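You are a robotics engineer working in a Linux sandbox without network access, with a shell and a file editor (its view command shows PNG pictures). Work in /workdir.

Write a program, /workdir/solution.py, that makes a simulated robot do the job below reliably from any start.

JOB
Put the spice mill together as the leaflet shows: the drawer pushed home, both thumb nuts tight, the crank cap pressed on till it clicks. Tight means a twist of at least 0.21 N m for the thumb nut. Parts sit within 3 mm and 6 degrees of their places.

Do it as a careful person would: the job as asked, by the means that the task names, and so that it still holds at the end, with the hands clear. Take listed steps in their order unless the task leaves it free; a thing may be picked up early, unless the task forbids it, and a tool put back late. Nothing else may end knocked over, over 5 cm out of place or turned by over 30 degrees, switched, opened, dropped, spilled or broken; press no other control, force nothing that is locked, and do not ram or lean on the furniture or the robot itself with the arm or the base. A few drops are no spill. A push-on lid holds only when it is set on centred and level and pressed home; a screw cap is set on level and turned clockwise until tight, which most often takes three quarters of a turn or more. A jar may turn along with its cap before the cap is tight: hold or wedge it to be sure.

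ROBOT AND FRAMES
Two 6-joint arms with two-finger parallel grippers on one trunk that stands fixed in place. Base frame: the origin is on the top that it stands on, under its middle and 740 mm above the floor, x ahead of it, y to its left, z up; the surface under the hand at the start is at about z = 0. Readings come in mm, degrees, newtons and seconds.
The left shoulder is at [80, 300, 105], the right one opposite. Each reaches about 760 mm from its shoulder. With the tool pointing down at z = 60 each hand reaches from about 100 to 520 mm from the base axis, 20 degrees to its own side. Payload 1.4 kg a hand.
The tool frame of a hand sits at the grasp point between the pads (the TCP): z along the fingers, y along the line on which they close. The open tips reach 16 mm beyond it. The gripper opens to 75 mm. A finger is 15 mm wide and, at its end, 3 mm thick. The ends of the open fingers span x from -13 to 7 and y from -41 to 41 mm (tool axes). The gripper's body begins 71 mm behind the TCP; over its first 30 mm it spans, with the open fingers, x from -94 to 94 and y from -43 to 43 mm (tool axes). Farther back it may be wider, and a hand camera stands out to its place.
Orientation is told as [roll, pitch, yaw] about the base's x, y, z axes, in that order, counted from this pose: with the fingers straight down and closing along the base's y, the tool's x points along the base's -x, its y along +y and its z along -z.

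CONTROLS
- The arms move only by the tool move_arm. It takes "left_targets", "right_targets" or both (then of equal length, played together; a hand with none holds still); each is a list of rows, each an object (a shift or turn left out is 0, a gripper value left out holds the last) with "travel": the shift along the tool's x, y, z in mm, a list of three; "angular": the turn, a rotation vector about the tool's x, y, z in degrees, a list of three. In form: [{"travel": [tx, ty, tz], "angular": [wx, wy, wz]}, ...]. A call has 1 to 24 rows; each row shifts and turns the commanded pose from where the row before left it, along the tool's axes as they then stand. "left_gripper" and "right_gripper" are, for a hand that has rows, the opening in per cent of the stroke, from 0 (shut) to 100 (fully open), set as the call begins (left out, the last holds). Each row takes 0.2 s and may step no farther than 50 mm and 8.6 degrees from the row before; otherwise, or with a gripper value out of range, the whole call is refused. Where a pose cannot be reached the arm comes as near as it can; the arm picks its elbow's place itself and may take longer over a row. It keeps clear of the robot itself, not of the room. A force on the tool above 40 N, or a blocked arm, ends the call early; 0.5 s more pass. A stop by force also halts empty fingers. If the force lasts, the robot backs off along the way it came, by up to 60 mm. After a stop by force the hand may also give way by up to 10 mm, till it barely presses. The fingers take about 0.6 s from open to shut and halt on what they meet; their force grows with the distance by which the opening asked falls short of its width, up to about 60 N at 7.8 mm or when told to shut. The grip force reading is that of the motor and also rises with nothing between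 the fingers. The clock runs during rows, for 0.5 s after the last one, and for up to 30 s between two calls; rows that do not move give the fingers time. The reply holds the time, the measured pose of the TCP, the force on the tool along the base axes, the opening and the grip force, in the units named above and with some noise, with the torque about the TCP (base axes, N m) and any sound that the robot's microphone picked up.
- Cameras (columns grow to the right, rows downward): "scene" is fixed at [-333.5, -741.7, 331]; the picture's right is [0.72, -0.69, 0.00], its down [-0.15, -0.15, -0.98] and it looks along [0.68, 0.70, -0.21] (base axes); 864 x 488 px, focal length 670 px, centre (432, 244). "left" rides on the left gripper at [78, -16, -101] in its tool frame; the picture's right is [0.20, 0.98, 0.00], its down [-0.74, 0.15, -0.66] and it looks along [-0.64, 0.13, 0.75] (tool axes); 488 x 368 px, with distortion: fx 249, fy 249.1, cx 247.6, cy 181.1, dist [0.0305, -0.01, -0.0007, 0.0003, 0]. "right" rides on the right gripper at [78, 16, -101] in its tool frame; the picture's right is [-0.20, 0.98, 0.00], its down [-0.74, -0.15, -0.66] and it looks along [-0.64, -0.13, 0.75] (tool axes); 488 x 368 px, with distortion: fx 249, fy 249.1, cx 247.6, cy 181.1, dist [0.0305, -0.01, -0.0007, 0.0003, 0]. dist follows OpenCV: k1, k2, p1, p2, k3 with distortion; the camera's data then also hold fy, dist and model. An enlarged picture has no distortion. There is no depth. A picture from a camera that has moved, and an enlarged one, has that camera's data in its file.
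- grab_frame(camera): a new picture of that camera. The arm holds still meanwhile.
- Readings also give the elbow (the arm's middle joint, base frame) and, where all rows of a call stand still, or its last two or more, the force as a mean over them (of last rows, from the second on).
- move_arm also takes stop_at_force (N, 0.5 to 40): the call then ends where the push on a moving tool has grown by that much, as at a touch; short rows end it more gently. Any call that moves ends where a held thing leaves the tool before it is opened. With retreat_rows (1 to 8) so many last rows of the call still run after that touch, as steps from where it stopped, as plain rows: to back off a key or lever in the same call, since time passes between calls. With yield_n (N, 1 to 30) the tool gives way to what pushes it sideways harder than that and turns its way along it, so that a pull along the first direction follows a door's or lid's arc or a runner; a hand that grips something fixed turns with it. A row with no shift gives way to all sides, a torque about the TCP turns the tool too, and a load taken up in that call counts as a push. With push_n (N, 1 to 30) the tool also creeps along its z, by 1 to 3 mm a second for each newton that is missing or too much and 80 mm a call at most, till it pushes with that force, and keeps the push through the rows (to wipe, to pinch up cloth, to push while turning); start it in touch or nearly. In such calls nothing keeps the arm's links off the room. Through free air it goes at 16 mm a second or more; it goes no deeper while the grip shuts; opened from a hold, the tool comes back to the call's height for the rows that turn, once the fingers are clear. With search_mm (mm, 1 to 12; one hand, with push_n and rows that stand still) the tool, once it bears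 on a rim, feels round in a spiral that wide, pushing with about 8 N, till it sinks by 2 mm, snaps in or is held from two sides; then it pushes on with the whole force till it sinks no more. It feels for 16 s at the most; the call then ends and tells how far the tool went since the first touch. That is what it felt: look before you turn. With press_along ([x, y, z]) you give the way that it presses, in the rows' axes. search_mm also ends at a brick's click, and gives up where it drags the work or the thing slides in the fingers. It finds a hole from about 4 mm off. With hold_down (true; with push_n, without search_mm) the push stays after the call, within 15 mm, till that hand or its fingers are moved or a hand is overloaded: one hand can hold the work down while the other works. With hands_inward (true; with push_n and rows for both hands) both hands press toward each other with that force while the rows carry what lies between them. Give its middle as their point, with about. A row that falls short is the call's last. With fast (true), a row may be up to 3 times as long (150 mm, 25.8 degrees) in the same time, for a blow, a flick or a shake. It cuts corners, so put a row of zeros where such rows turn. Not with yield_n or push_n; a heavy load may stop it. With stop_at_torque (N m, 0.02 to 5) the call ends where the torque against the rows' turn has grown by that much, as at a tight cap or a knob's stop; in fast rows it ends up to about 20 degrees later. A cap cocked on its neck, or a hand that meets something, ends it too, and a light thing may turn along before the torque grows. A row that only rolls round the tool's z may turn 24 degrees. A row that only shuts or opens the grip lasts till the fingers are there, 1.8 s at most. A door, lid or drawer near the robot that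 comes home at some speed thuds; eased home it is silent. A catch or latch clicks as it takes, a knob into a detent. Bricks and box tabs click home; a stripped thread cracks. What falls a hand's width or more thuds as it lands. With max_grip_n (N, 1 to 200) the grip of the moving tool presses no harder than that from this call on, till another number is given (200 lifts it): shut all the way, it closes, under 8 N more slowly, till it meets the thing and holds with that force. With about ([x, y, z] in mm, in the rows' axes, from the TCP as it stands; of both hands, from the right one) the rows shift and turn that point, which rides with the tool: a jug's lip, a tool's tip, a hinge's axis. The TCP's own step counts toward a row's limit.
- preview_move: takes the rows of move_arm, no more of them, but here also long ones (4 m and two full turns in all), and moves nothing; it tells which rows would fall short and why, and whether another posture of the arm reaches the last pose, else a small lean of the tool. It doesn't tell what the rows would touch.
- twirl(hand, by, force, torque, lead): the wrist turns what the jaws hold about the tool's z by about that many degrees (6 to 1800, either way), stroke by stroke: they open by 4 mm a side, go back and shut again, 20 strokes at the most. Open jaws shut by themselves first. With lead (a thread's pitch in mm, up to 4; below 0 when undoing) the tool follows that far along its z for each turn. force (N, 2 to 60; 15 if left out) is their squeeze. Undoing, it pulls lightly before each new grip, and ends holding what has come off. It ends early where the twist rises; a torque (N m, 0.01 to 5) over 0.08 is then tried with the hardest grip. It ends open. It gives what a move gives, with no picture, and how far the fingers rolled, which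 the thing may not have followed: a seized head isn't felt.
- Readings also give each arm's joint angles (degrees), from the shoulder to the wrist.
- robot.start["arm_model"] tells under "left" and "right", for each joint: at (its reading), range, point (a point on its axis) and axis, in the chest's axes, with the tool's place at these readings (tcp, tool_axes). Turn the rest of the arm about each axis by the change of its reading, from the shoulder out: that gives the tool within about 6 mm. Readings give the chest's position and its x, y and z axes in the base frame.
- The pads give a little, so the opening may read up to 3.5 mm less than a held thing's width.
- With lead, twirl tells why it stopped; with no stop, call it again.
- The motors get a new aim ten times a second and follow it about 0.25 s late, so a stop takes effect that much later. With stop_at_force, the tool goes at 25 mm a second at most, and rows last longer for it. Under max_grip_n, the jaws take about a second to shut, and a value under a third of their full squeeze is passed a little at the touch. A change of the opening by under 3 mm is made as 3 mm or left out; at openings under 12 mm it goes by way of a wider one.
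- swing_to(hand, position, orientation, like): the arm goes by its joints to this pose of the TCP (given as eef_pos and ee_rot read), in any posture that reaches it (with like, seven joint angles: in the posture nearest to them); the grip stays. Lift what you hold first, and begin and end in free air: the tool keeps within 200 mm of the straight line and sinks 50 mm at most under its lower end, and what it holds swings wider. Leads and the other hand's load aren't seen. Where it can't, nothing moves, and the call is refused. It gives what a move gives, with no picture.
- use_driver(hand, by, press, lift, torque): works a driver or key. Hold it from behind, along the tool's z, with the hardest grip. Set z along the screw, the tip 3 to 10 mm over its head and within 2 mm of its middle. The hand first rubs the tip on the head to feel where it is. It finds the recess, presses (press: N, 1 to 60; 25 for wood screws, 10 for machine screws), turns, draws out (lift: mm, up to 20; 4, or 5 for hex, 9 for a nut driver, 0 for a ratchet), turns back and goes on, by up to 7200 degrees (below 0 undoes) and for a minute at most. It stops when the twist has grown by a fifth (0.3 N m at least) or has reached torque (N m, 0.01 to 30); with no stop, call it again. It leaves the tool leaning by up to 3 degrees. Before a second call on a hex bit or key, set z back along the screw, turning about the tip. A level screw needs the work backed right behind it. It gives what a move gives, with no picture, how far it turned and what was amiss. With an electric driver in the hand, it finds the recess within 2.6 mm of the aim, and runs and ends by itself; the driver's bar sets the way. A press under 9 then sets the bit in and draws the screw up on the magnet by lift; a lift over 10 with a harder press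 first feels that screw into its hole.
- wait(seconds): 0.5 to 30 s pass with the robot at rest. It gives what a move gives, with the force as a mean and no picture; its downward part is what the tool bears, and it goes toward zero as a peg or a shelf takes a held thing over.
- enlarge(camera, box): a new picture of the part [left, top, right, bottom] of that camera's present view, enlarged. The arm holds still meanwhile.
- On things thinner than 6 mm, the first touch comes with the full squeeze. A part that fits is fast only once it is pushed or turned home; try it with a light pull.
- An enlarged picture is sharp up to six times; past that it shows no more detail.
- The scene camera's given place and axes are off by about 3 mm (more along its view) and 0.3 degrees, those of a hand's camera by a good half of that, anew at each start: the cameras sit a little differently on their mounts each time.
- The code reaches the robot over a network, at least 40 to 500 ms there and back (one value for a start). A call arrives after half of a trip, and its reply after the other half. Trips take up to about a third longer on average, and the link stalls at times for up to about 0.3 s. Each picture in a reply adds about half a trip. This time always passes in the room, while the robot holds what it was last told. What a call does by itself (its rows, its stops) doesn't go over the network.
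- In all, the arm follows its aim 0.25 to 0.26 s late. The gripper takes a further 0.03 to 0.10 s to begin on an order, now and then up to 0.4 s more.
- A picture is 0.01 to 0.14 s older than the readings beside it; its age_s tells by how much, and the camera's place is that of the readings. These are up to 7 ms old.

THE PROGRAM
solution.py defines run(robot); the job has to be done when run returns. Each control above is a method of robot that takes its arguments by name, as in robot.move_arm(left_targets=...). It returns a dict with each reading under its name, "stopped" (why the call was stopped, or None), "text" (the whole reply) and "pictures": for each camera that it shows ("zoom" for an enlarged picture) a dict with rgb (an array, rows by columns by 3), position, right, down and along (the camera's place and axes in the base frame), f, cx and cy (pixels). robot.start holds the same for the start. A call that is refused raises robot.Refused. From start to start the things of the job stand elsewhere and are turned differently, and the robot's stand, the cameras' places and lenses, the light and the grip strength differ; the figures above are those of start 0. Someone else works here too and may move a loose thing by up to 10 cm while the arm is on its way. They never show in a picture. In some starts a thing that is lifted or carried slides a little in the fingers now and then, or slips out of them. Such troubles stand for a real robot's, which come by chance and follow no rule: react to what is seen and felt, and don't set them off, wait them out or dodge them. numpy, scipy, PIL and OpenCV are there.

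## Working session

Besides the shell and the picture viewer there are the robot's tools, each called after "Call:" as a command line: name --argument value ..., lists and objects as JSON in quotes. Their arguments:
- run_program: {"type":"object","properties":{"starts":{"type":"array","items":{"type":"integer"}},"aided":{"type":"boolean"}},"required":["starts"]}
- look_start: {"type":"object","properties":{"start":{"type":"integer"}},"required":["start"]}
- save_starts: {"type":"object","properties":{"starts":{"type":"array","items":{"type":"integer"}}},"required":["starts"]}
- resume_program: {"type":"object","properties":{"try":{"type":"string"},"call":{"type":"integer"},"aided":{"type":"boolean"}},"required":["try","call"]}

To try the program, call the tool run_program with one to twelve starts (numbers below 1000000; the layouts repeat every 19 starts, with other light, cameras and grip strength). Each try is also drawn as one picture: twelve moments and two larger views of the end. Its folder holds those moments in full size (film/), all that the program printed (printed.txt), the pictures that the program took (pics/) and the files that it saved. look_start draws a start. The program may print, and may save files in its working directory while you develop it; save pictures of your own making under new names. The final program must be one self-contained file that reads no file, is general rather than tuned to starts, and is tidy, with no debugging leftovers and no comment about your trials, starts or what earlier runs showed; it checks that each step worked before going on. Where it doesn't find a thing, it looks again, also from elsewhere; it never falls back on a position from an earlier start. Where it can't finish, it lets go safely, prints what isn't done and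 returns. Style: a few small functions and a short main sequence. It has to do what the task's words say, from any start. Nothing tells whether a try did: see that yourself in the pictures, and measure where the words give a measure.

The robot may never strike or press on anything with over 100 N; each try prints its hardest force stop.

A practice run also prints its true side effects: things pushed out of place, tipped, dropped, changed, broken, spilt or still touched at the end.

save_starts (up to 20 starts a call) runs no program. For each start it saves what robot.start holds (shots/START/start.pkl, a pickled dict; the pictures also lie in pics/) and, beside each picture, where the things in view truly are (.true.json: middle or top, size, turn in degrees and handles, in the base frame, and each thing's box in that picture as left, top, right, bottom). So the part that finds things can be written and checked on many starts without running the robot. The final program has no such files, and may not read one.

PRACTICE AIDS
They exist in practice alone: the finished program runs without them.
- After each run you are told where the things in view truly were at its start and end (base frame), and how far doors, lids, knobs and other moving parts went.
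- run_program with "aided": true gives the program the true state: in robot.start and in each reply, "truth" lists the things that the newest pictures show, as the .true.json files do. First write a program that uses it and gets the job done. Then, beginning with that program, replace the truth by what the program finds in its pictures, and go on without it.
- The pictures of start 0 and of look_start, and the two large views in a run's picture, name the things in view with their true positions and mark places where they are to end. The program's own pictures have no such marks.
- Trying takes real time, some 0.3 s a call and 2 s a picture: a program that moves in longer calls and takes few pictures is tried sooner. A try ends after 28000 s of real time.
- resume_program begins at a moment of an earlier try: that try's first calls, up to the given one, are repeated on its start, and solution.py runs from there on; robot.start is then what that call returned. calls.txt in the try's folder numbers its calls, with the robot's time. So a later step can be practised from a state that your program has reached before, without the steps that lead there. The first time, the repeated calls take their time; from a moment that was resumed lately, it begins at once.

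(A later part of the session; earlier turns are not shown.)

View /tmp/sc0.png

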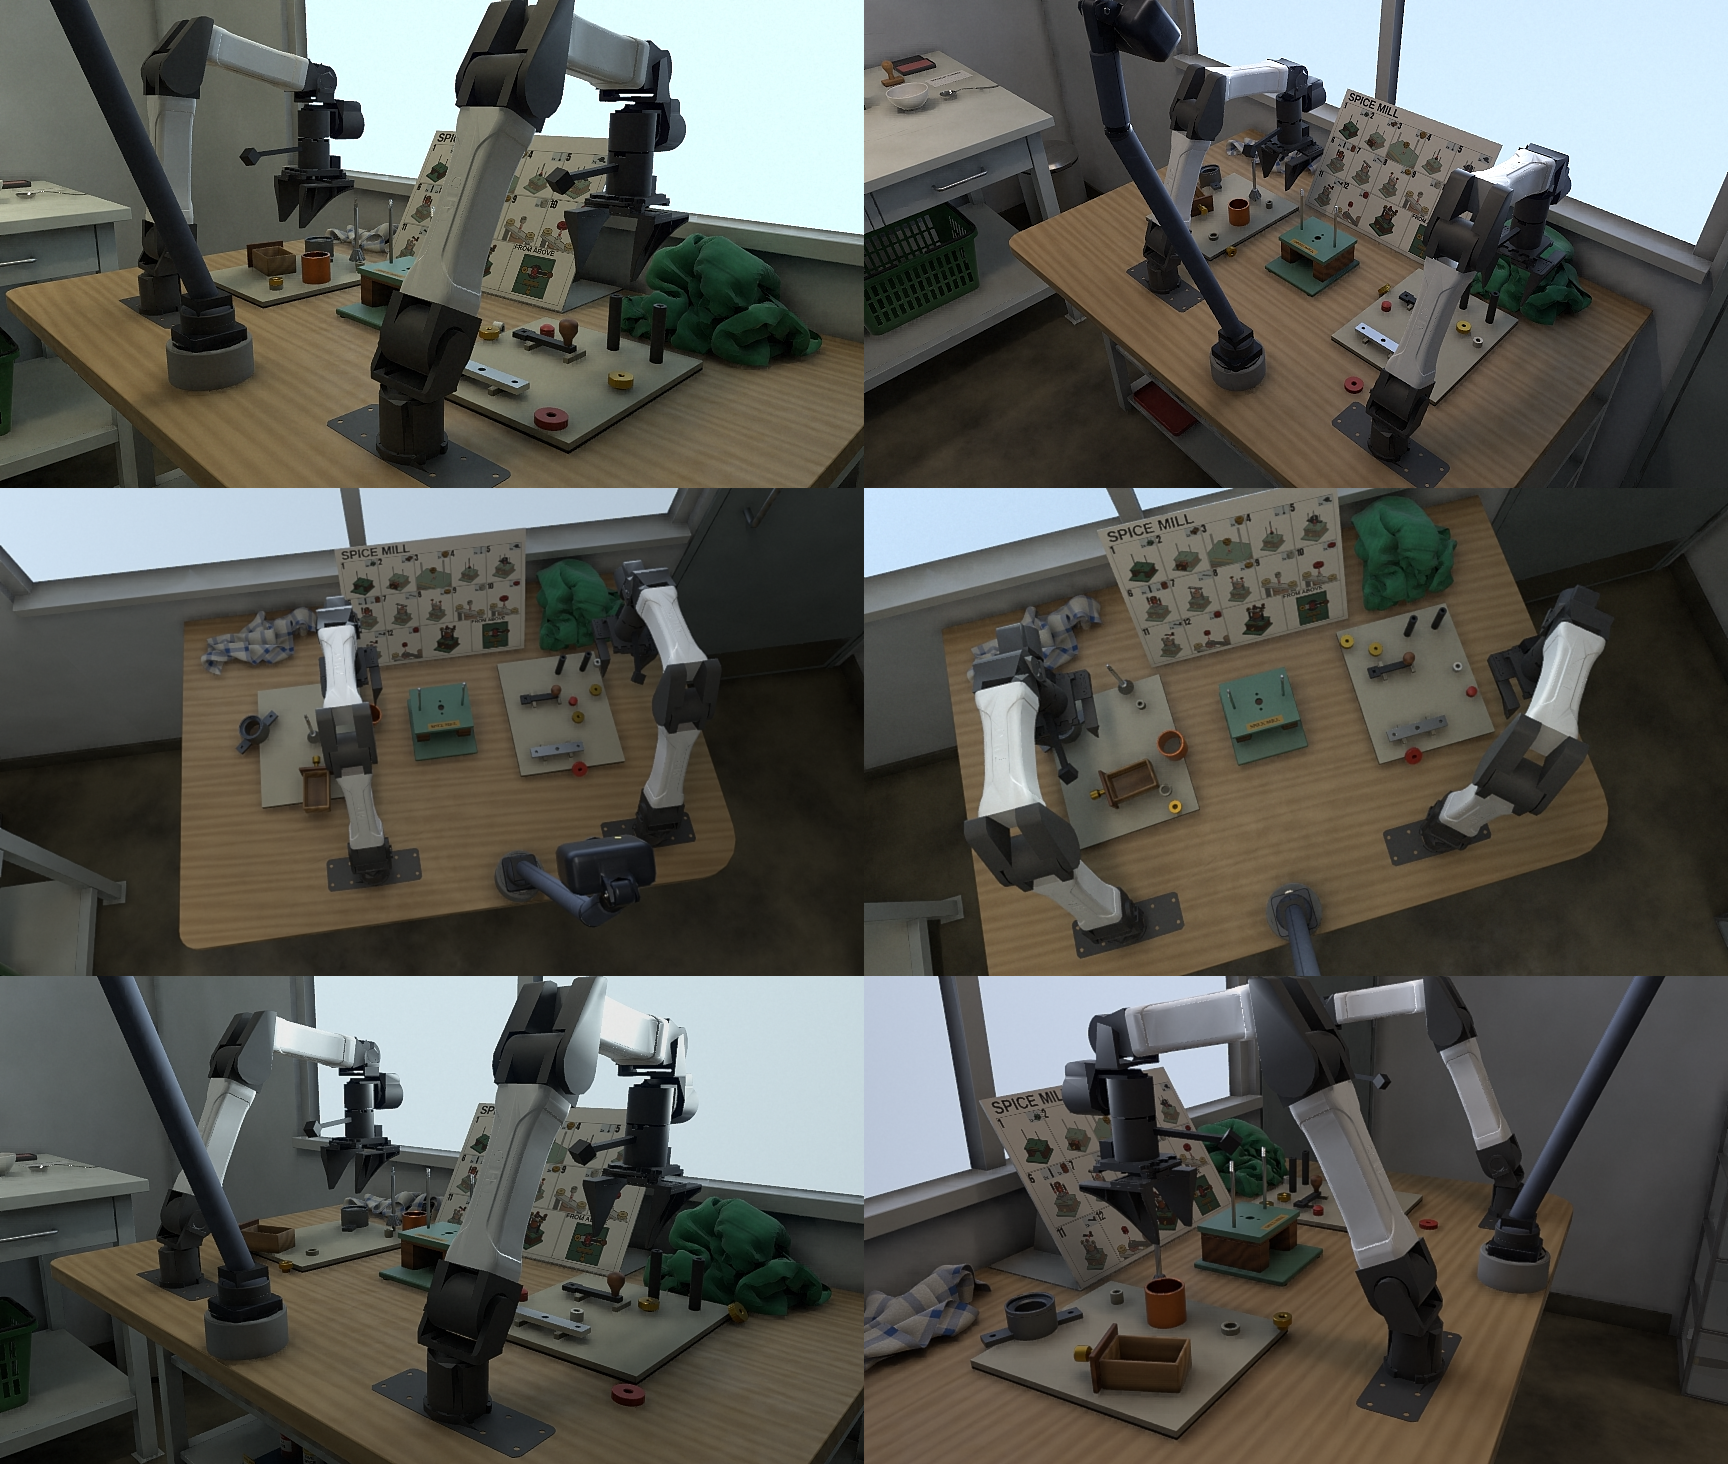

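View /tmp/sc6.png

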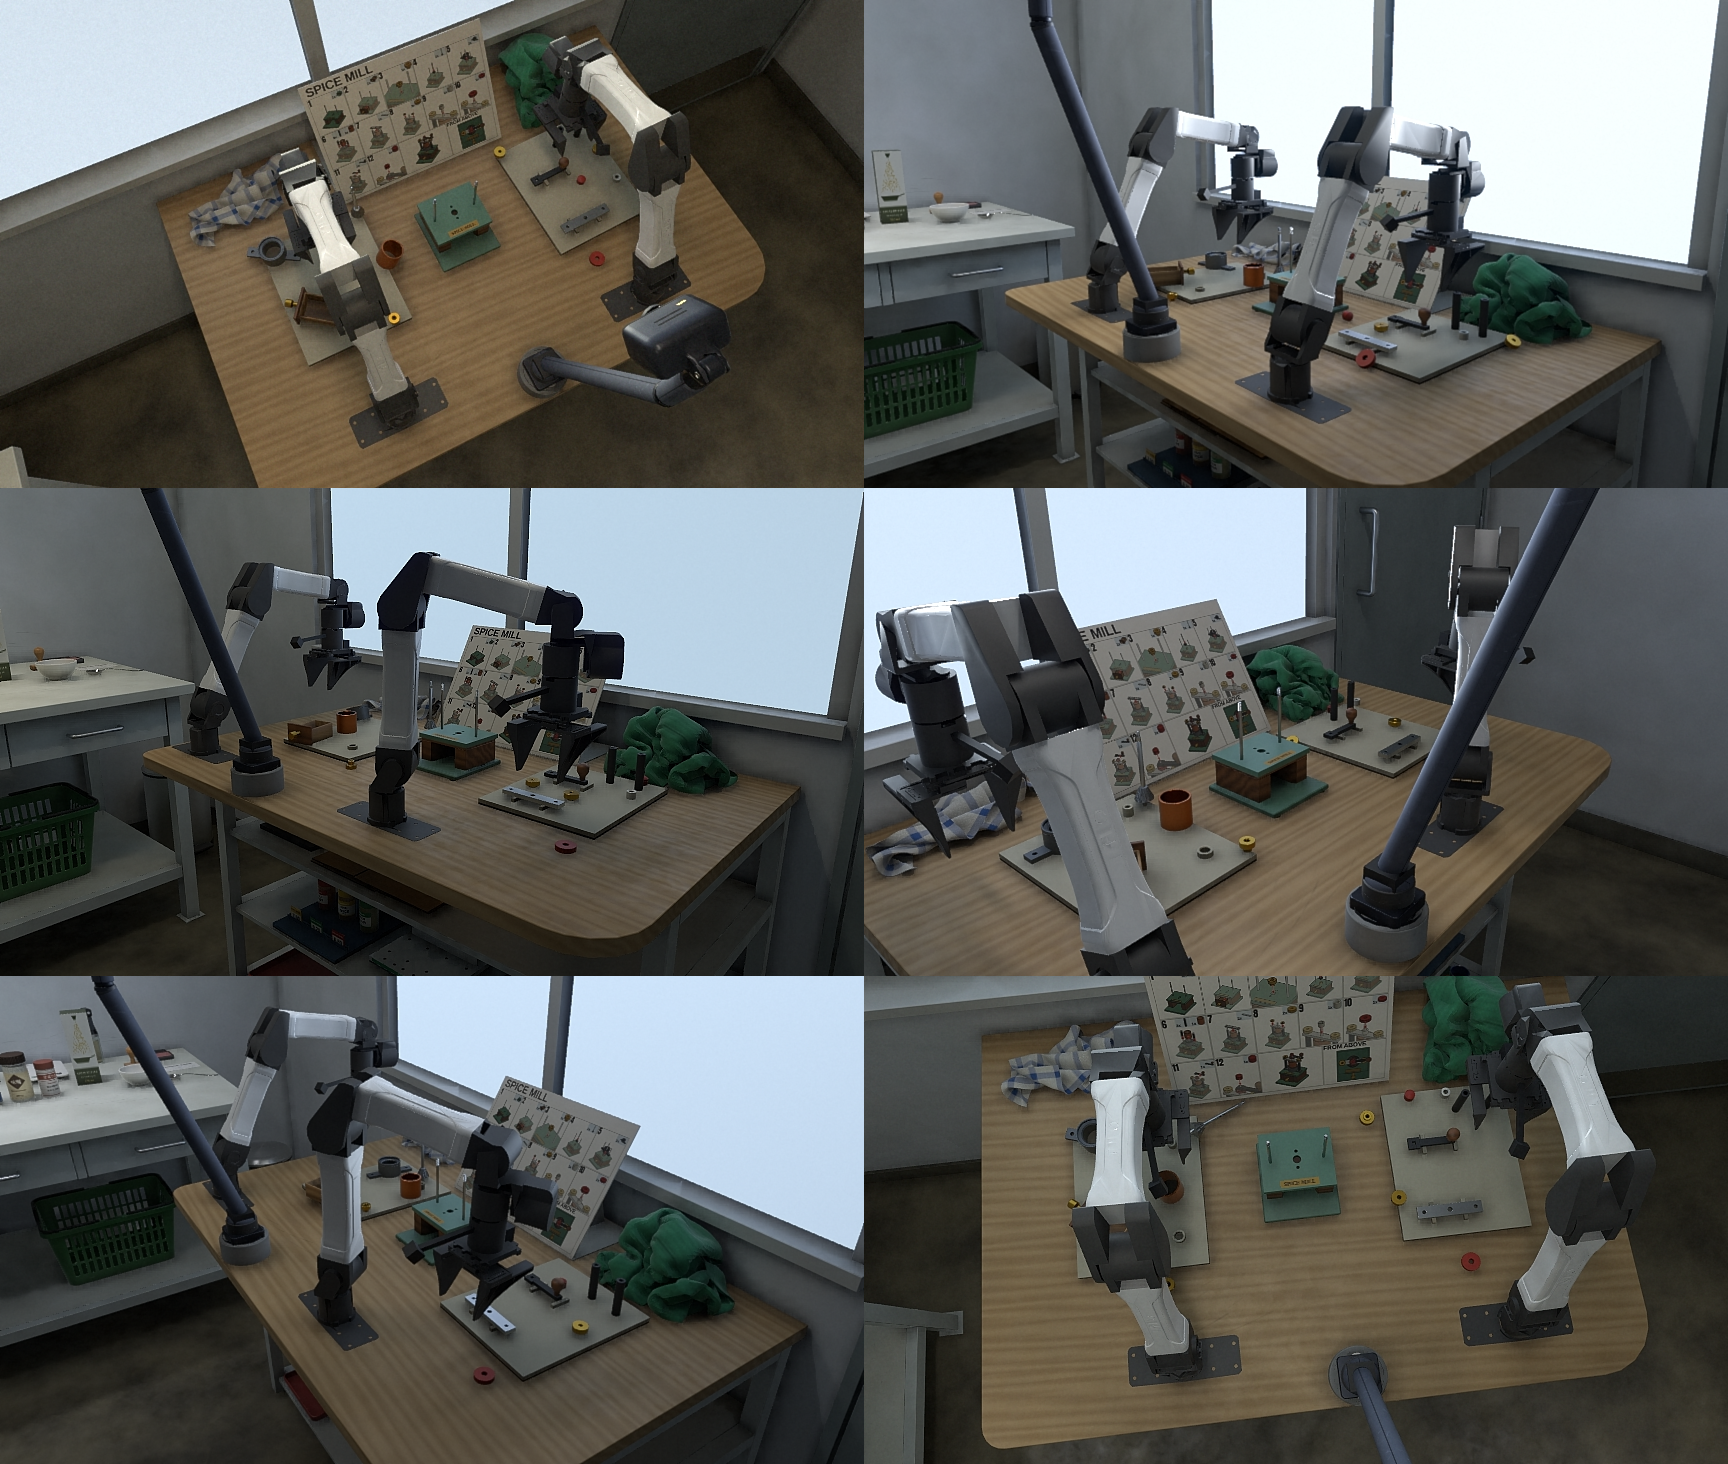

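View /tmp/sc12.png

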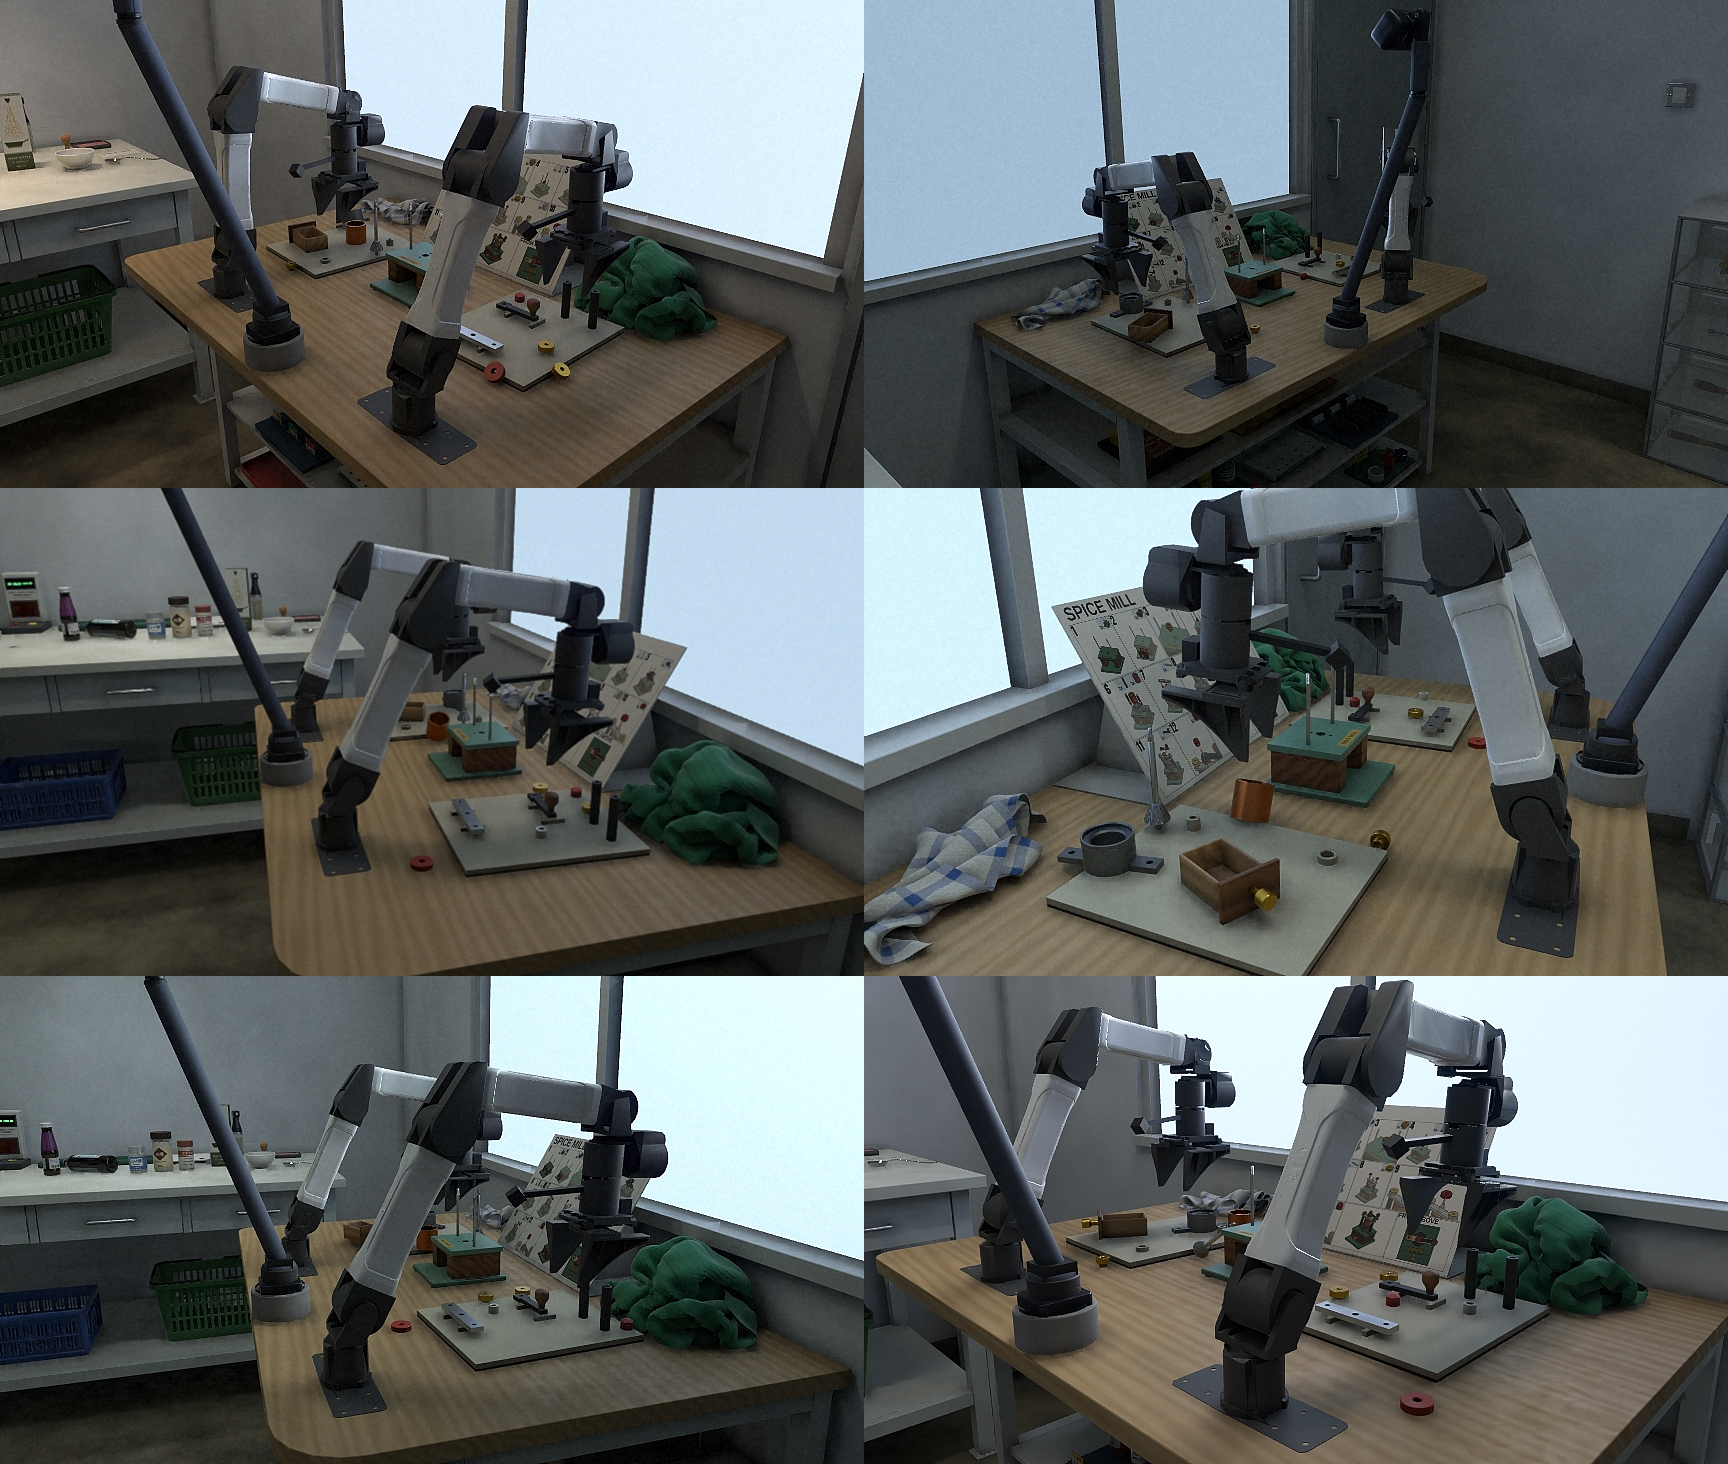

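```bash
cd /workdir; cat > tt.py <<'E'
import json,glob,collections,pickle
import numpy as np
D=collections.defaultdict(list)
for s in range(19):
    th={}
    for c in ['scene','left','right']:
        for t in json.load(open(f'shots/{s}/pics/000_{c}.true.json'))['things']:
            if 'size' not in t: print(s,c,t); continue
            th[(t['name'],tuple(t['centre']))]=t
    for k,t in sorted(th.items()):
        D[t['name']].append((s,[int(x) for x in t['centre']],int(t['yaw']),t['tilt']))
for n in D:
    print(n, '; '.join(f"{s}:{c[0]},{c[1]},{c[2]} y{y}"+(f" T{t}" if t else '') for s,c,y,t in D[n]))
st=pickle.load(open('shots/0/start.pkl','rb'))
print(st.keys()); print(st['arm_model']); print(st['text'])
E
python3 tt.py
```

```text
10 scene {'name': 'checked tea towel', 'centre': [662.0, 207.0, 19.0], 'corners': [[582.0, 331.0, 8.0], [662.0, 78.0, 2.0], [715.0, 81.0, 3.0], [678.0, 349.0, 13.0]], 'top_z': 59.0, 'own_corners': [[662.0, 78.0, 2.0], [709.0, 163.0, 1.0], [575.0, 317.0, 10.0], [642.0, 244.0, 37.0]], 'lies_open': 0.21, 'box': [402, 161, 455, 189]}
10 left {'name': 'checked tea towel', 'centre': [662.0, 207.0, 19.0], 'corners': [[582.0, 331.0, 8.0], [662.0, 78.0, 2.0], [715.0, 81.0, 3.0], [678.0, 349.0, 13.0]], 'top_z': 59.0, 'own_corners': [[662.0, 78.0, 2.0], [709.0, 163.0, 1.0], [575.0, 317.0, 10.0], [642.0, 244.0, 37.0]], 'lies_open': 0.21, 'box': [31, 233, 252, 294]}
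10 right {'name': 'checked tea towel', 'centre': [662.0, 207.0, 19.0], 'corners': [[582.0, 331.0, 8.0], [662.0, 78.0, 2.0], [715.0, 81.0, 3.0], [678.0, 349.0, 13.0]], 'top_z': 59.0, 'own_corners': [[662.0, 78.0, 2.0], [709.0, 163.0, 1.0], [575.0, 317.0, 10.0], [642.0, 244.0, 37.0]], 'lies_open': 0.21}
13 scene {'name': 'checked tea towel', 'centre': [662.0, 307.0, 19.0], 'corners': [[582.0, 431.0, 8.0], [662.0, 178.0, 2.0], [715.0, 181.0, 3.0], [678.0, 449.0, 13.0]], 'top_z': 59.0, 'own_corners': [[662.0, 178.0, 2.0], [709.0, 263.0, 1.0], [575.0, 417.0, 10.0], [642.0, 344.0, 37.0]], 'lies_open': 0.21, 'box': [146, 279, 246, 331]}
13 left {'name': 'checked tea towel', 'centre': [662.0, 307.0, 19.0], 'corners': [[582.0, 431.0, 8.0], [662.0, 178.0, 2.0], [715.0, 181.0, 3.0], [678.0, 449.0, 13.0]], 'top_z': 59.0, 'own_corners': [[662.0, 178.0, 2.0], [709.0, 263.0, 1.0], [575.0, 417.0, 10.0], [642.0, 344.0, 37.0]], 'lies_open': 0.21, 'box': [153, 219, 304, 290]}
13 right {'name': 'checked tea towel', 'centre': [662.0, 307.0, 19.0], 'corners': [[582.0, 431.0, 8.0], [662.0, 178.0, 2.0], [715.0, 181.0, 3.0], [678.0, 449.0, 13.0]], 'top_z': 59.0, 'own_corners': [[662.0, 178.0, 2.0], [709.0, 263.0, 1.0], [575.0, 417.0, 10.0], [642.0, 344.0, 37.0]], 'lies_open': 0.21}
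black pillar 0:402,-370,48 y-89; 0:402,-310,48 y-89; 1:423,-270,48 y-90; 1:423,-210,48 y-90; 2:470,-186,48 y-89; 2:471,-246,48 y-89; 3:465,-434,48 y-90; 3:465,-374,48 y-90; 4:473,-370,48 y-90; 4:473,-310,48 y-90; 5:473,-270,48 y-90; 5:473,-210,48 y-90; 6:466,-303,48 y-88; 6:468,-363,48 y-88; 7:481,-369,48 y-90; 7:481,-309,48 y-90; 8:473,-570,48 y-90; 8:473,-510,48 y-90; 9:473,-570,48 y-90; 9:473,-510,48 y-90; 10:472,-587,48 y-91; 10:473,-527,48 y-91; 11:473,-320,48 y-90; 11:473,-260,48 y-90; 12:478,-240,48 y-87; 12:481,-300,48 y-87; 13:480,-494,48 y-91; 13:481,-434,48 y-91; 14:466,-424,48 y-92; 14:468,-364,48 y-92; 15:473,-270,48 y-90; 15:473,-210,48 y-90; 16:475,-216,48 y-86; 16:480,-276,48 y-86; 17:473,-370,48 y-90; 17:473,-310,48 y-90; 18:473,-270,48 y-90; 18:473,-210,48 y-90
brass bush 0:233,240,22 y-90; 1:227,275,11 y174 T90; 3:244,164,21 y32; 4:209,224,9 y-64; 5:229,304,21 y-174; 6:239,227,21 y-87; 7:206,259,9 y141; 8:210,-37,9 y72 T180; 9:250,-14,21 y149; 10:291,11,21 y8; 11:197,317,9 y-126; 12:218,328,9 y-143; 13:185,105,9 y81; 15:246,278,11 y-178 T90; 17:205,239,9 y84; 18:199,323,9 y73
bridge bar 0:201,-263,24 y-89; 1:223,-160,24 y-90; 2:269,-139,24 y-89; 3:265,-325,24 y-90; 4:273,-260,24 y-90; 6:264,-261,24 y-88; 7:281,-259,24 y-90; 8:273,-460,24 y-90; 9:273,-460,24 y-90; 10:274,-473,24 y-91; 11:273,-210,24 y-90; 12:275,-199,24 y-87; 13:281,-381,24 y-91; 14:270,-306,24 y-92; 15:273,-160,24 y-90; 16:273,-179,24 y-86; 17:273,-260,24 y-90; 18:273,-160,24 y-90
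burr shaft 0:426,266,78 y-151; 1:409,386,78 y-149; 2:374,403,78 y-46; 3:504,207,78 y145; 4:499,265,78 y-157; 5:434,283,66 y95; 6:504,197,78 y128; 7:477,199,78 y-149; 8:507,0,78 y-19; 9:473,-1,78 y-140; 10:491,78,78 y-19; 11:507,201,16 y-156 T102; 12:402,254,78 y39; 13:434,98,78 y-137; 14:426,198,78 y-76; 15:507,353,78 y-162; 16:493,310,78 y137; 17:359,125,42 y-177 T56; 18:386,291,66 y-157
copper hopper 0:312,236,36 y-38; 1:323,350,36 y-90; 2:403,278,33 y9 T27; 3:358,142,36 y109; 4:493,197,36 y156; 5:373,350,36 y-90; 6:375,175,32 y115 T23; 7:405,211,36 y-174; 8:377,167,36 y94; 9:389,3,36 y82; 10:423,26,36 y115; 11:373,300,36 y-90; 12:418,361,36 y126; 14:347,142,32 y-116 T24; 15:418,272,32 y-20 T22; 16:362,300,36 y-75; 17:484,196,36 y153; 18:464,532,36 y45
cream burr board 0:323,310,14 y-90; 1:323,410,14 y-90; 2:373,410,14 y-90; 3:368,251,14 y-87; 4:372,311,14 y-92; 5:373,410,14 y-90; 6:373,310,14 y-90; 7:370,316,14 y-93; 8:373,110,14 y-90; 9:377,105,14 y-89; 10:373,110,14 y-90; 11:373,360,14 y-90; 12:379,361,14 y-92; 13:373,210,14 y-90; 14:377,276,14 y-90; 15:381,409,14 y-92; 16:373,410,14 y-90; 17:378,307,14 y-92; 18:383,416,14 y-91
cream parts board 0:301,-291,13 y-89; 1:323,-190,13 y-90; 2:370,-167,13 y-89; 3:365,-355,13 y-90; 4:373,-290,13 y-90; 5:373,-190,13 y-90; 6:365,-287,13 y-88; 7:381,-289,13 y-90; 8:373,-490,13 y-90; 9:373,-490,13 y-90; 10:374,-505,13 y-91; 11:373,-240,13 y-90; 12:377,-224,13 y-87; 13:381,-412,13 y-91; 14:369,-340,13 y-92; 15:373,-190,13 y-90; 16:374,-202,13 y-86; 17:373,-290,13 y-90; 18:373,-190,13 y-90
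mill crank 0:336,-251,41 y-89; 1:358,-150,41 y-90; 2:404,-127,41 y-89; 3:400,-314,41 y-90; 4:408,-250,41 y-90; 5:408,-150,41 y-90; 6:398,-246,41 y-88; 7:416,-249,41 y-90; 8:408,-450,41 y-90; 9:408,-450,41 y-90; 10:409,-466,41 y-91; 11:408,-200,41 y-90; 12:410,-183,41 y-87; 13:417,-373,41 y-91; 14:405,-302,41 y-92; 15:408,-150,41 y-90; 16:407,-160,41 y-86; 17:408,-250,41 y-90; 18:408,-150,41 y-90
red crank cap 0:377,-223,21 y-68; 1:312,-100,21 y148; 2:386,-203,21 y-121; 3:308,-456,21 y112; 4:341,-172,21 y-168; 5:368,-106,21 y84; 6:355,-306,21 y75; 7:393,-111,10 y162 T87; 8:508,-562,21 y-64; 9:506,-545,21 y-72; 10:451,-468,21 y13; 11:508,-174,21 y162; 12:467,-135,21 y-163; 13:362,-276,10 y-178 T87; 14:490,-257,21 y100; 15:443,-213,21 y-91; 16:515,-282,21 y-126; 17:371,-248,21 y175; 18:335,-182,21 y34
red grind ring 0:179,-377,17 y-174; 1:117,-178,5 y123; 2:220,-182,14 y155 T39; 3:216,-303,15 y-52 T43; 4:196,-417,5 y-156; 5:175,-165,5 y48; 6:172,-241,5 y170; 7:232,-301,14 y-24 T42; 8:166,-594,5 y-82; 9:207,-639,5 y-2; 10:182,-580,5 y169; 11:175,-237,5 y143; 12:231,-296,14 y-133 T40; 13:166,-467,5 y37; 14:168,-406,5 y165; 15:194,-119,5 y145; 16:180,-142,5 y117; 17:168,-425,5 y132; 18:170,-112,5 y-175
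ring burr 0:422,388,31 y-109; 1:396,544,29 y68 T10; 2:409,537,30 y130 T12; 3:454,339,31 y116; 4:480,366,31 y-146; 5:507,445,31 y-115; 6:495,405,31 y59; 7:443,416,31 y100; 8:483,241,28 y-158 T18; 9:467,151,31 y-89; 10:443,162,31 y-7; 11:491,432,31 y73; 12:495,491,28 y18 T18; 13:499,225,31 y95; 14:454,366,31 y-85; 15:510,442,31 y10; 16:424,519,31 y-55; 17:460,290,31 y160; 18:488,427,31 y24
spice drawer 0:300,372,35 y169; 1:283,467,35 y-16; 2:259,404,35 y86; 3:311,249,35 y-173; 4:243,359,35 y-159; 5:328,474,35 y111; 6:332,373,35 y144; 7:264,361,35 y63; 8:257,170,35 y-79; 9:319,158,35 y57; 10:250,108,35 y16; 11:327,431,35 y142; 12:319,426,35 y172; 13:346,276,35 y24; 14:293,292,35 y-112; 15:349,449,35 y-117; 16:242,411,35 y22; 17:315,380,35 y-119; 18:314,477,35 y-91
thumb nut 0:305,-379,19 y-165; 0:314,-173,19 y163; 1:358,-61,13 y-162 T55; 1:364,-247,19 y87; 2:343,-205,19 y77; 2:407,-262,19 y121; 3:447,-298,19 y-18; 3:479,-247,19 y161; 4:427,-325,19 y-168; 4:495,-419,13 y-170 T50; 5:461,-148,19 y-137; 5:467,-87,19 y-99; 6:408,-385,19 y72; 6:503,-170,19 y83; 7:365,-221,19 y157; 7:498,-420,10 y-9 T29; 8:339,-501,19 y138; 8:350,-409,19 y67; 9:353,-566,19 y172; 9:462,-359,10 y-102 T31; 10:382,-589,19 y-24; 11:307,-121,19 y165; 11:477,-88,7 y110 T180; 12:318,-358,10 y-21 T29; 12:348,-302,19 y-2; 13:337,-419,19 y155; 13:340,-497,19 y25; 14:436,-225,19 y-60; 14:481,-327,19 y107; 15:318,-189,19 y64; 16:352,-89,19 y50; 16:426,-84,19 y-173; 17:340,-176,19 y-158; 17:452,-182,19 y-19; 18:409,-298,19 y82
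white spacer 0:362,-148,9 y-163 T90; 1:349,-288,19 y172; 2:478,-283,19 y52; 3:365,-446,19 y159; 4:326,-274,19 y159; 5:511,-261,19 y-178; 6:323,-383,19 y-21; 7:444,-352,19 y-127; 8:420,-580,19 y27; 9:512,-648,7 y-104 T180; 11:505,-243,19 y64; 12:471,-172,19 y-118; 13:400,-488,19 y-96; 14:365,-386,19 y132; 15:330,-304,19 y75; 16:342,-149,19 y-67; 17:418,-341,19 y-173; 18:536,-68,7 y-88 T180
mill body 2:371,110,87 y-90; 5:371,110,87 y-90; 10:370,-190,87 y-90; 14:371,-40,87 y-90; 15:371,110,87 y-90; 16:371,110,87 y-90; 18:371,110,87 y-90
dict_keys(['stopped', 'text', 'clock', 'left_eef_pos', 'left_ee_rot', 'left_force', 'left_ft_torque', 'left_finger_gap', 'left_finger_force', 'left_joint angles', 'left_elbow', 'right_eef_pos', 'right_ee_rot', 'right_force', 'right_ft_torque', 'right_finger_gap', 'right_finger_force', 'right_joint angles', 'right_elbow', 'chest position', 'chest axes', 'pictures', 'arm_model'])
{'left': {'at': [0.55, 3.76, 0.0, 101.51, 74.83, 89.78, 0.63], 'range': [[-148.0, 173.0], [-88.0, 118.0], [0.0, 0.0], [2.0, 175.0], [-88.0, 88.0], [2.0, 178.0], [-118.0, 118.0]], 'point': [[60.0, 300.0, -40.9], [80.0, 299.8, 0.0], [80.0, 299.8, 0.0], [97.3, 299.6, 263.5], [349.5, 297.2, 256.8], [388.8, 296.9, 182.7], [349.3, 297.1, 147.5]], 'axis': [[0.0, 0.0, -1.0], [0.0096, 1.0, 0.0], [0.0, 0.0, 0.0], [0.0096, 1.0, 0.0], [0.0096, 1.0, 0.0], [1.0, -0.0096, -0.002], [0.002, 0.0039, 1.0]], 'slides': [False, False, False, False, False, False, False], 'tcp': [305.0, 296.5, 16.6], 'tool_axes': [[-1.0, -0.0014, 0.002], [-0.0014, 1.0, -0.0039], [-0.002, -0.0039, -1.0]]}, 'right': {'at': [0.46, 25.5, 0.0, 73.66, 81.79, 89.63, 0.55], 'range': [[-148.0, 173.0], [-88.0, 118.0], [0.0, 0.0], [2.0, 175.0], [-88.0, 88.0], [2.0, 178.0], [-118.0, 118.0]], 'point': [[60.0, -300.0, -40.9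], [80.0, -299.8, 0.0], [80.0, -299.8, 0.0], [193.6, -298.9, 238.3], [445.1, -296.9, 258.6], [483.3, -296.6, 183.9], [443.3, -296.7, 149.3]], 'axis': [[0.0, 0.0, 1.0], [-0.008, 1.0, 0.0], [0.0, 0.0, 0.0], [-0.008, 1.0, 0.0], [-0.008, 1.0, 0.0], [-0.9998, -0.008, 0.0165], [-0.0166, 0.0064, -0.9998]], 'slides': [False, False, False, False, False, False, False], 'tcp': [397.1, -295.8, 19.0], 'tool_axes': [[-0.9999, 0.0017, 0.0166], [0.0018, 1.0, 0.0063], [-0.0166, 0.0064, -0.9998]]}}
clock: 0.0
left_eef_pos: [305.0, 296.6, 121.3]
left_ee_rot: [-0.2, 0.1, 0.1]
left_force: [-0.7, 0.2, -0.7]
left_ft_torque: [-0.01, 0.01, -0.01]
left_finger_gap: 75.1
left_finger_force: 0.0
left_joint angles: [0.5, 3.8, 0.0, 101.5, 74.8, 89.8, 0.6]
left_elbow: [97.1, 300.0, 367.9]
right_eef_pos: [397.2, -295.9, 123.8]
right_ee_rot: [0.4, 1.0, -0.1]
right_force: [-0.2, 0.6, 0.1]
right_ft_torque: [0.01, 0.0, 0.02]
right_finger_gap: 75.1
right_finger_force: 0.0
right_joint angles: [0.5, 25.5, 0.0, 73.7, 81.8, 89.6, 0.6]
right_elbow: [194.0, -299.0, 343.0]
chest position: [-0.2, -0.1, 105.0]
chest axes: [[1.0, 0.0, 0.0], [0.0, 1.0, 0.0], [0.0, 0.0, 1.0]]
```

```bash
cd /workdir; cat > solution.py <<'E'
import numpy as np
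from PIL import Image
def run(robot):
    print(robot.start.keys())
    print(robot.start.get('truth'))
    boxes=[[230,10,360,100],[330,0,470,90],[250,70,380,160],[350,50,490,140],[270,110,400,185],[340,170,460,290]]
    for i,b in enumerate(boxes):
        r=robot.enlarge(camera='scene',box=b)
        p=r['pictures']['zoom']
        print(r['text'], {k:v for k,v in p.items() if k!='rgb'}, p['rgb'].shape)
E
```

```text
(no output)
```

Call:
run_program --starts '[3]' --aided true

```text
start 3: the program ran to its end; ended at 2 s after 6 calls; force stops 0; side effects: none; picture: runs/002_start3/film.png
truly, at the start (base frame, mm): spice drawer middle [311.0, 249.0, 35.0], turned -173.0 degrees; brass bush middle [244.0, 164.0, 21.0], turned 32.0 degrees; burr shaft middle [504.0, 207.0, 78.0], turned 145.0 degrees; ring burr middle [454.0, 339.0, 31.0], turned 116.0 degrees; copper hopper middle [358.0, 142.0, 36.0], turned 109.0 degrees; black pillar middle [465.0, -374.0, 48.0], turned -90.0 degrees; black pillar middle [465.0, -434.0, 48.0], turned -90.0 degrees; bridge bar middle [265.0, -325.0, 24.0], turned -90.0 degrees; white spacer middle [365.0, -446.0, 19.0], turned 159.0 degrees; red grind ring middle [216.0, -303.0, 15.0], turned -52.0 degrees; mill crank middle [400.0, -314.0, 41.0], turned -90.0 degrees; thumb nut middle [479.0, -247.0, 19.0], turned 161.0 degrees; thumb nut middle [447.0, -298.0, 19.0], turned -18.0 degrees; red crank cap middle [308.0, -456.0, 21.0], turned 112.0 degrees; cream burr board middle [368.0, 251.0, 14.0], turned -87.0 degrees; cream parts board middle [365.0, -355.0, 13.0], turned -90.0 degrees
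truly, at the end (base frame, mm): spice drawer middle [311.0, 249.0, 35.0], turned -173.0 degrees; brass bush middle [244.0, 164.0, 21.0], turned 32.0 degrees; burr shaft middle [504.0, 207.0, 78.0], turned 145.0 degrees; ring burr middle [454.0, 339.0, 31.0], turned 116.0 degrees; copper hopper middle [358.0, 142.0, 36.0], turned 109.0 degrees; black pillar middle [465.0, -374.0, 48.0], turned -90.0 degrees; black pillar middle [465.0, -434.0, 48.0], turned -90.0 degrees; bridge bar middle [265.0, -325.0, 24.0], turned -90.0 degrees; white spacer middle [365.0, -446.0, 19.0], turned 159.0 degrees; red grind ring middle [216.0, -303.0, 15.0], turned -52.0 degrees; mill crank middle [400.0, -314.0, 41.0], turned -90.0 degrees; thumb nut middle [479.0, -247.0, 19.0], turned 161.0 degrees; thumb nut middle [447.0, -298.0, 19.0], turned -18.0 degrees; red crank cap middle [308.0, -456.0, 21.0], turned 112.0 degrees; cream burr board middle [368.0, 251.0, 14.0], turned -87.0 degrees; cream parts board middle [365.0, -355.0, 13.0], turned -90.0 degrees
z': [20.0, 62.0]}, {'name': 'thumb nut', 'centre': [479.0, -247.0, 19.0], 'size': [28.0, 27.0, 14.0], 'yaw': 161.0, 'tilt': 0, 'foot_top_z': [12.0, 26.0]}, {'name': 'thumb nut', 'centre': [447.0, -298.0, 19.0], 'size': [28.0, 27.0, 14.0], 'yaw': -18.0, 'tilt': 0, 'foot_top_z': [12.0, 26.0]}, {'name': 'red crank cap', 'centre': [308.0, -456.0, 21.0], 'size': [20.0, 20.0, 17.0], 'yaw': 112.0, 'tilt': 0, 'foot_top_z': [12.0, 29.0]}, {'name': 'cream burr board', 'centre': [368.0, 251.0, 14.0], 'size': [240.0, 290.0, 28.0], 'yaw': -87.0, 'tilt': 0, 'foot_top_z': [0.0, 28.0]}, {'name': 'cream parts board', 'centre': [365.0, -355.0, 13.0], 'size': [240.0, 290.0, 26.0], 'yaw': -90.0, 'tilt': 0, 'foot_top_z': [0.0, 26.0]}]
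5.42 times; it has an f, cx and cy of its own {'position': array([  36.7,  -16.6, 1127.1]), 'right': array([-0.2737, -0.9618,  0.    ]), 'down': array([-0.9287,  0.2642, -0.2602]), 'along': array([ 0.2502, -0.0712, -0.9656]), 'f': 3187.8, 'cx': 1174.8, 'cy': 1268.8, 'age_s': 0.053} (488, 864, 3)
5.42 times; it has an f, cx and cy of its own {'position': array([  36.7,  -16.6, 1127.1]), 'right': array([-0.2737, -0.9618,  0.    ]), 'down': array([-0.9287,  0.2642, -0.2602]), 'along': array([ 0.2502, -0.0712, -0.9656]), 'f': 3187.8, 'cx': 605.5, 'cy': 1323.0, 'age_s': 0.056} (488, 864, 3)
5.42 times; it has an f, cx and cy of its own {'position': array([  36.7,  -16.6, 1127.1]), 'right': array([-0.2737, -0.9618,  0.    ]), 'down': array([-0.9287,  0.2642, -0.2602]), 'along': array([ 0.2502, -0.0712, -0.9656]), 'f': 3187.8, 'cx': 1066.4, 'cy': 943.5, 'age_s': 0.029} (488, 864, 3)
5.42 times; it has an f, cx and cy of its own {'position': array([  36.7,  -16.6, 1127.1]), 'right': array([-0.2737, -0.9618,  0.    ]), 'down': array([-0.9287,  0.2642, -0.2602]), 'along': array([ 0.2502, -0.0712, -0.9656]), 'f': 3187.8, 'cx': 497.1, 'cy': 1051.9, 'age_s': 0.036} (488, 864, 3)
6.51 times; it has an f, cx and cy of its own {'position': array([  36.7,  -16.6, 1127.1]), 'right': array([-0.2737, -0.9618,  0.    ]), 'down': array([-0.9287,  0.2642, -0.2602]), 'along': array([ 0.2502, -0.0712, -0.9656]), 'f': 3825.4, 'cx': 1063.1, 'cy': 871.9, 'age_s': 0.032} (488, 864, 3)
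4.07 times; it has an f, cx and cy of its own {'position': array([  36.7,  -16.6, 1127.1]), 'right': array([-0.2737, -0.9618,  0.    ]), 'down': array([-0.9287,  0.2642, -0.2602]), 'along': array([ 0.2502, -0.0712, -0.9656]), 'f': 2390.8, 'cx': 562.1, 'cy': 300.9, 'age_s': 0.025} (488, 864, 3)
```

```bash
cd /workdir; ls -R runs/002_start3; cat runs/002_start3/calls.txt; python3 -c "
from PIL import Image
import glob
f=sorted(glob.glob('runs/002_start3/pics/*zoom*.png'))
print(f)
W=Image.new('RGB',(864*2,488*3))
for i,n in enumerate(f): W.paste(Image.open(n),((i%2)*864,(i//2)*488))
W.save('/tmp/a.png')
"
```

```text
runs/002_start3:
calls.txt
film
film.png
pics
printed.txt
solution.py

runs/002_start3/film:
00_0s.png
01_0s.png
02_0s.png
03_0s.png
04_0s.png
05_0s.png
06_2s.png
07_2s.png
08_2s.png
09_2s.png
10_2s.png
11_2s.png

runs/002_start3/pics:
000_left.json
000_left.png
000_right.json
000_right.png
000_scene.json
000_scene.png
001_zoom.json
001_zoom.png
002_zoom.json
002_zoom.png
003_zoom.json
003_zoom.png
004_zoom.json
004_zoom.png
005_zoom.json
005_zoom.png
006_zoom.json
006_zoom.png
1 0.1 s enlarge
2 0.5 s enlarge
3 0.8 s enlarge
4 1.2 s enlarge
5 1.5 s enlarge
6 1.9 s enlarge
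['runs/002_start3/pics/001_zoom.png', 'runs/002_start3/pics/002_zoom.png', 'runs/002_start3/pics/003_zoom.png', 'runs/002_start3/pics/004_zoom.png', 'runs/002_start3/pics/005_zoom.png', 'runs/002_start3/pics/006_zoom.png']
```

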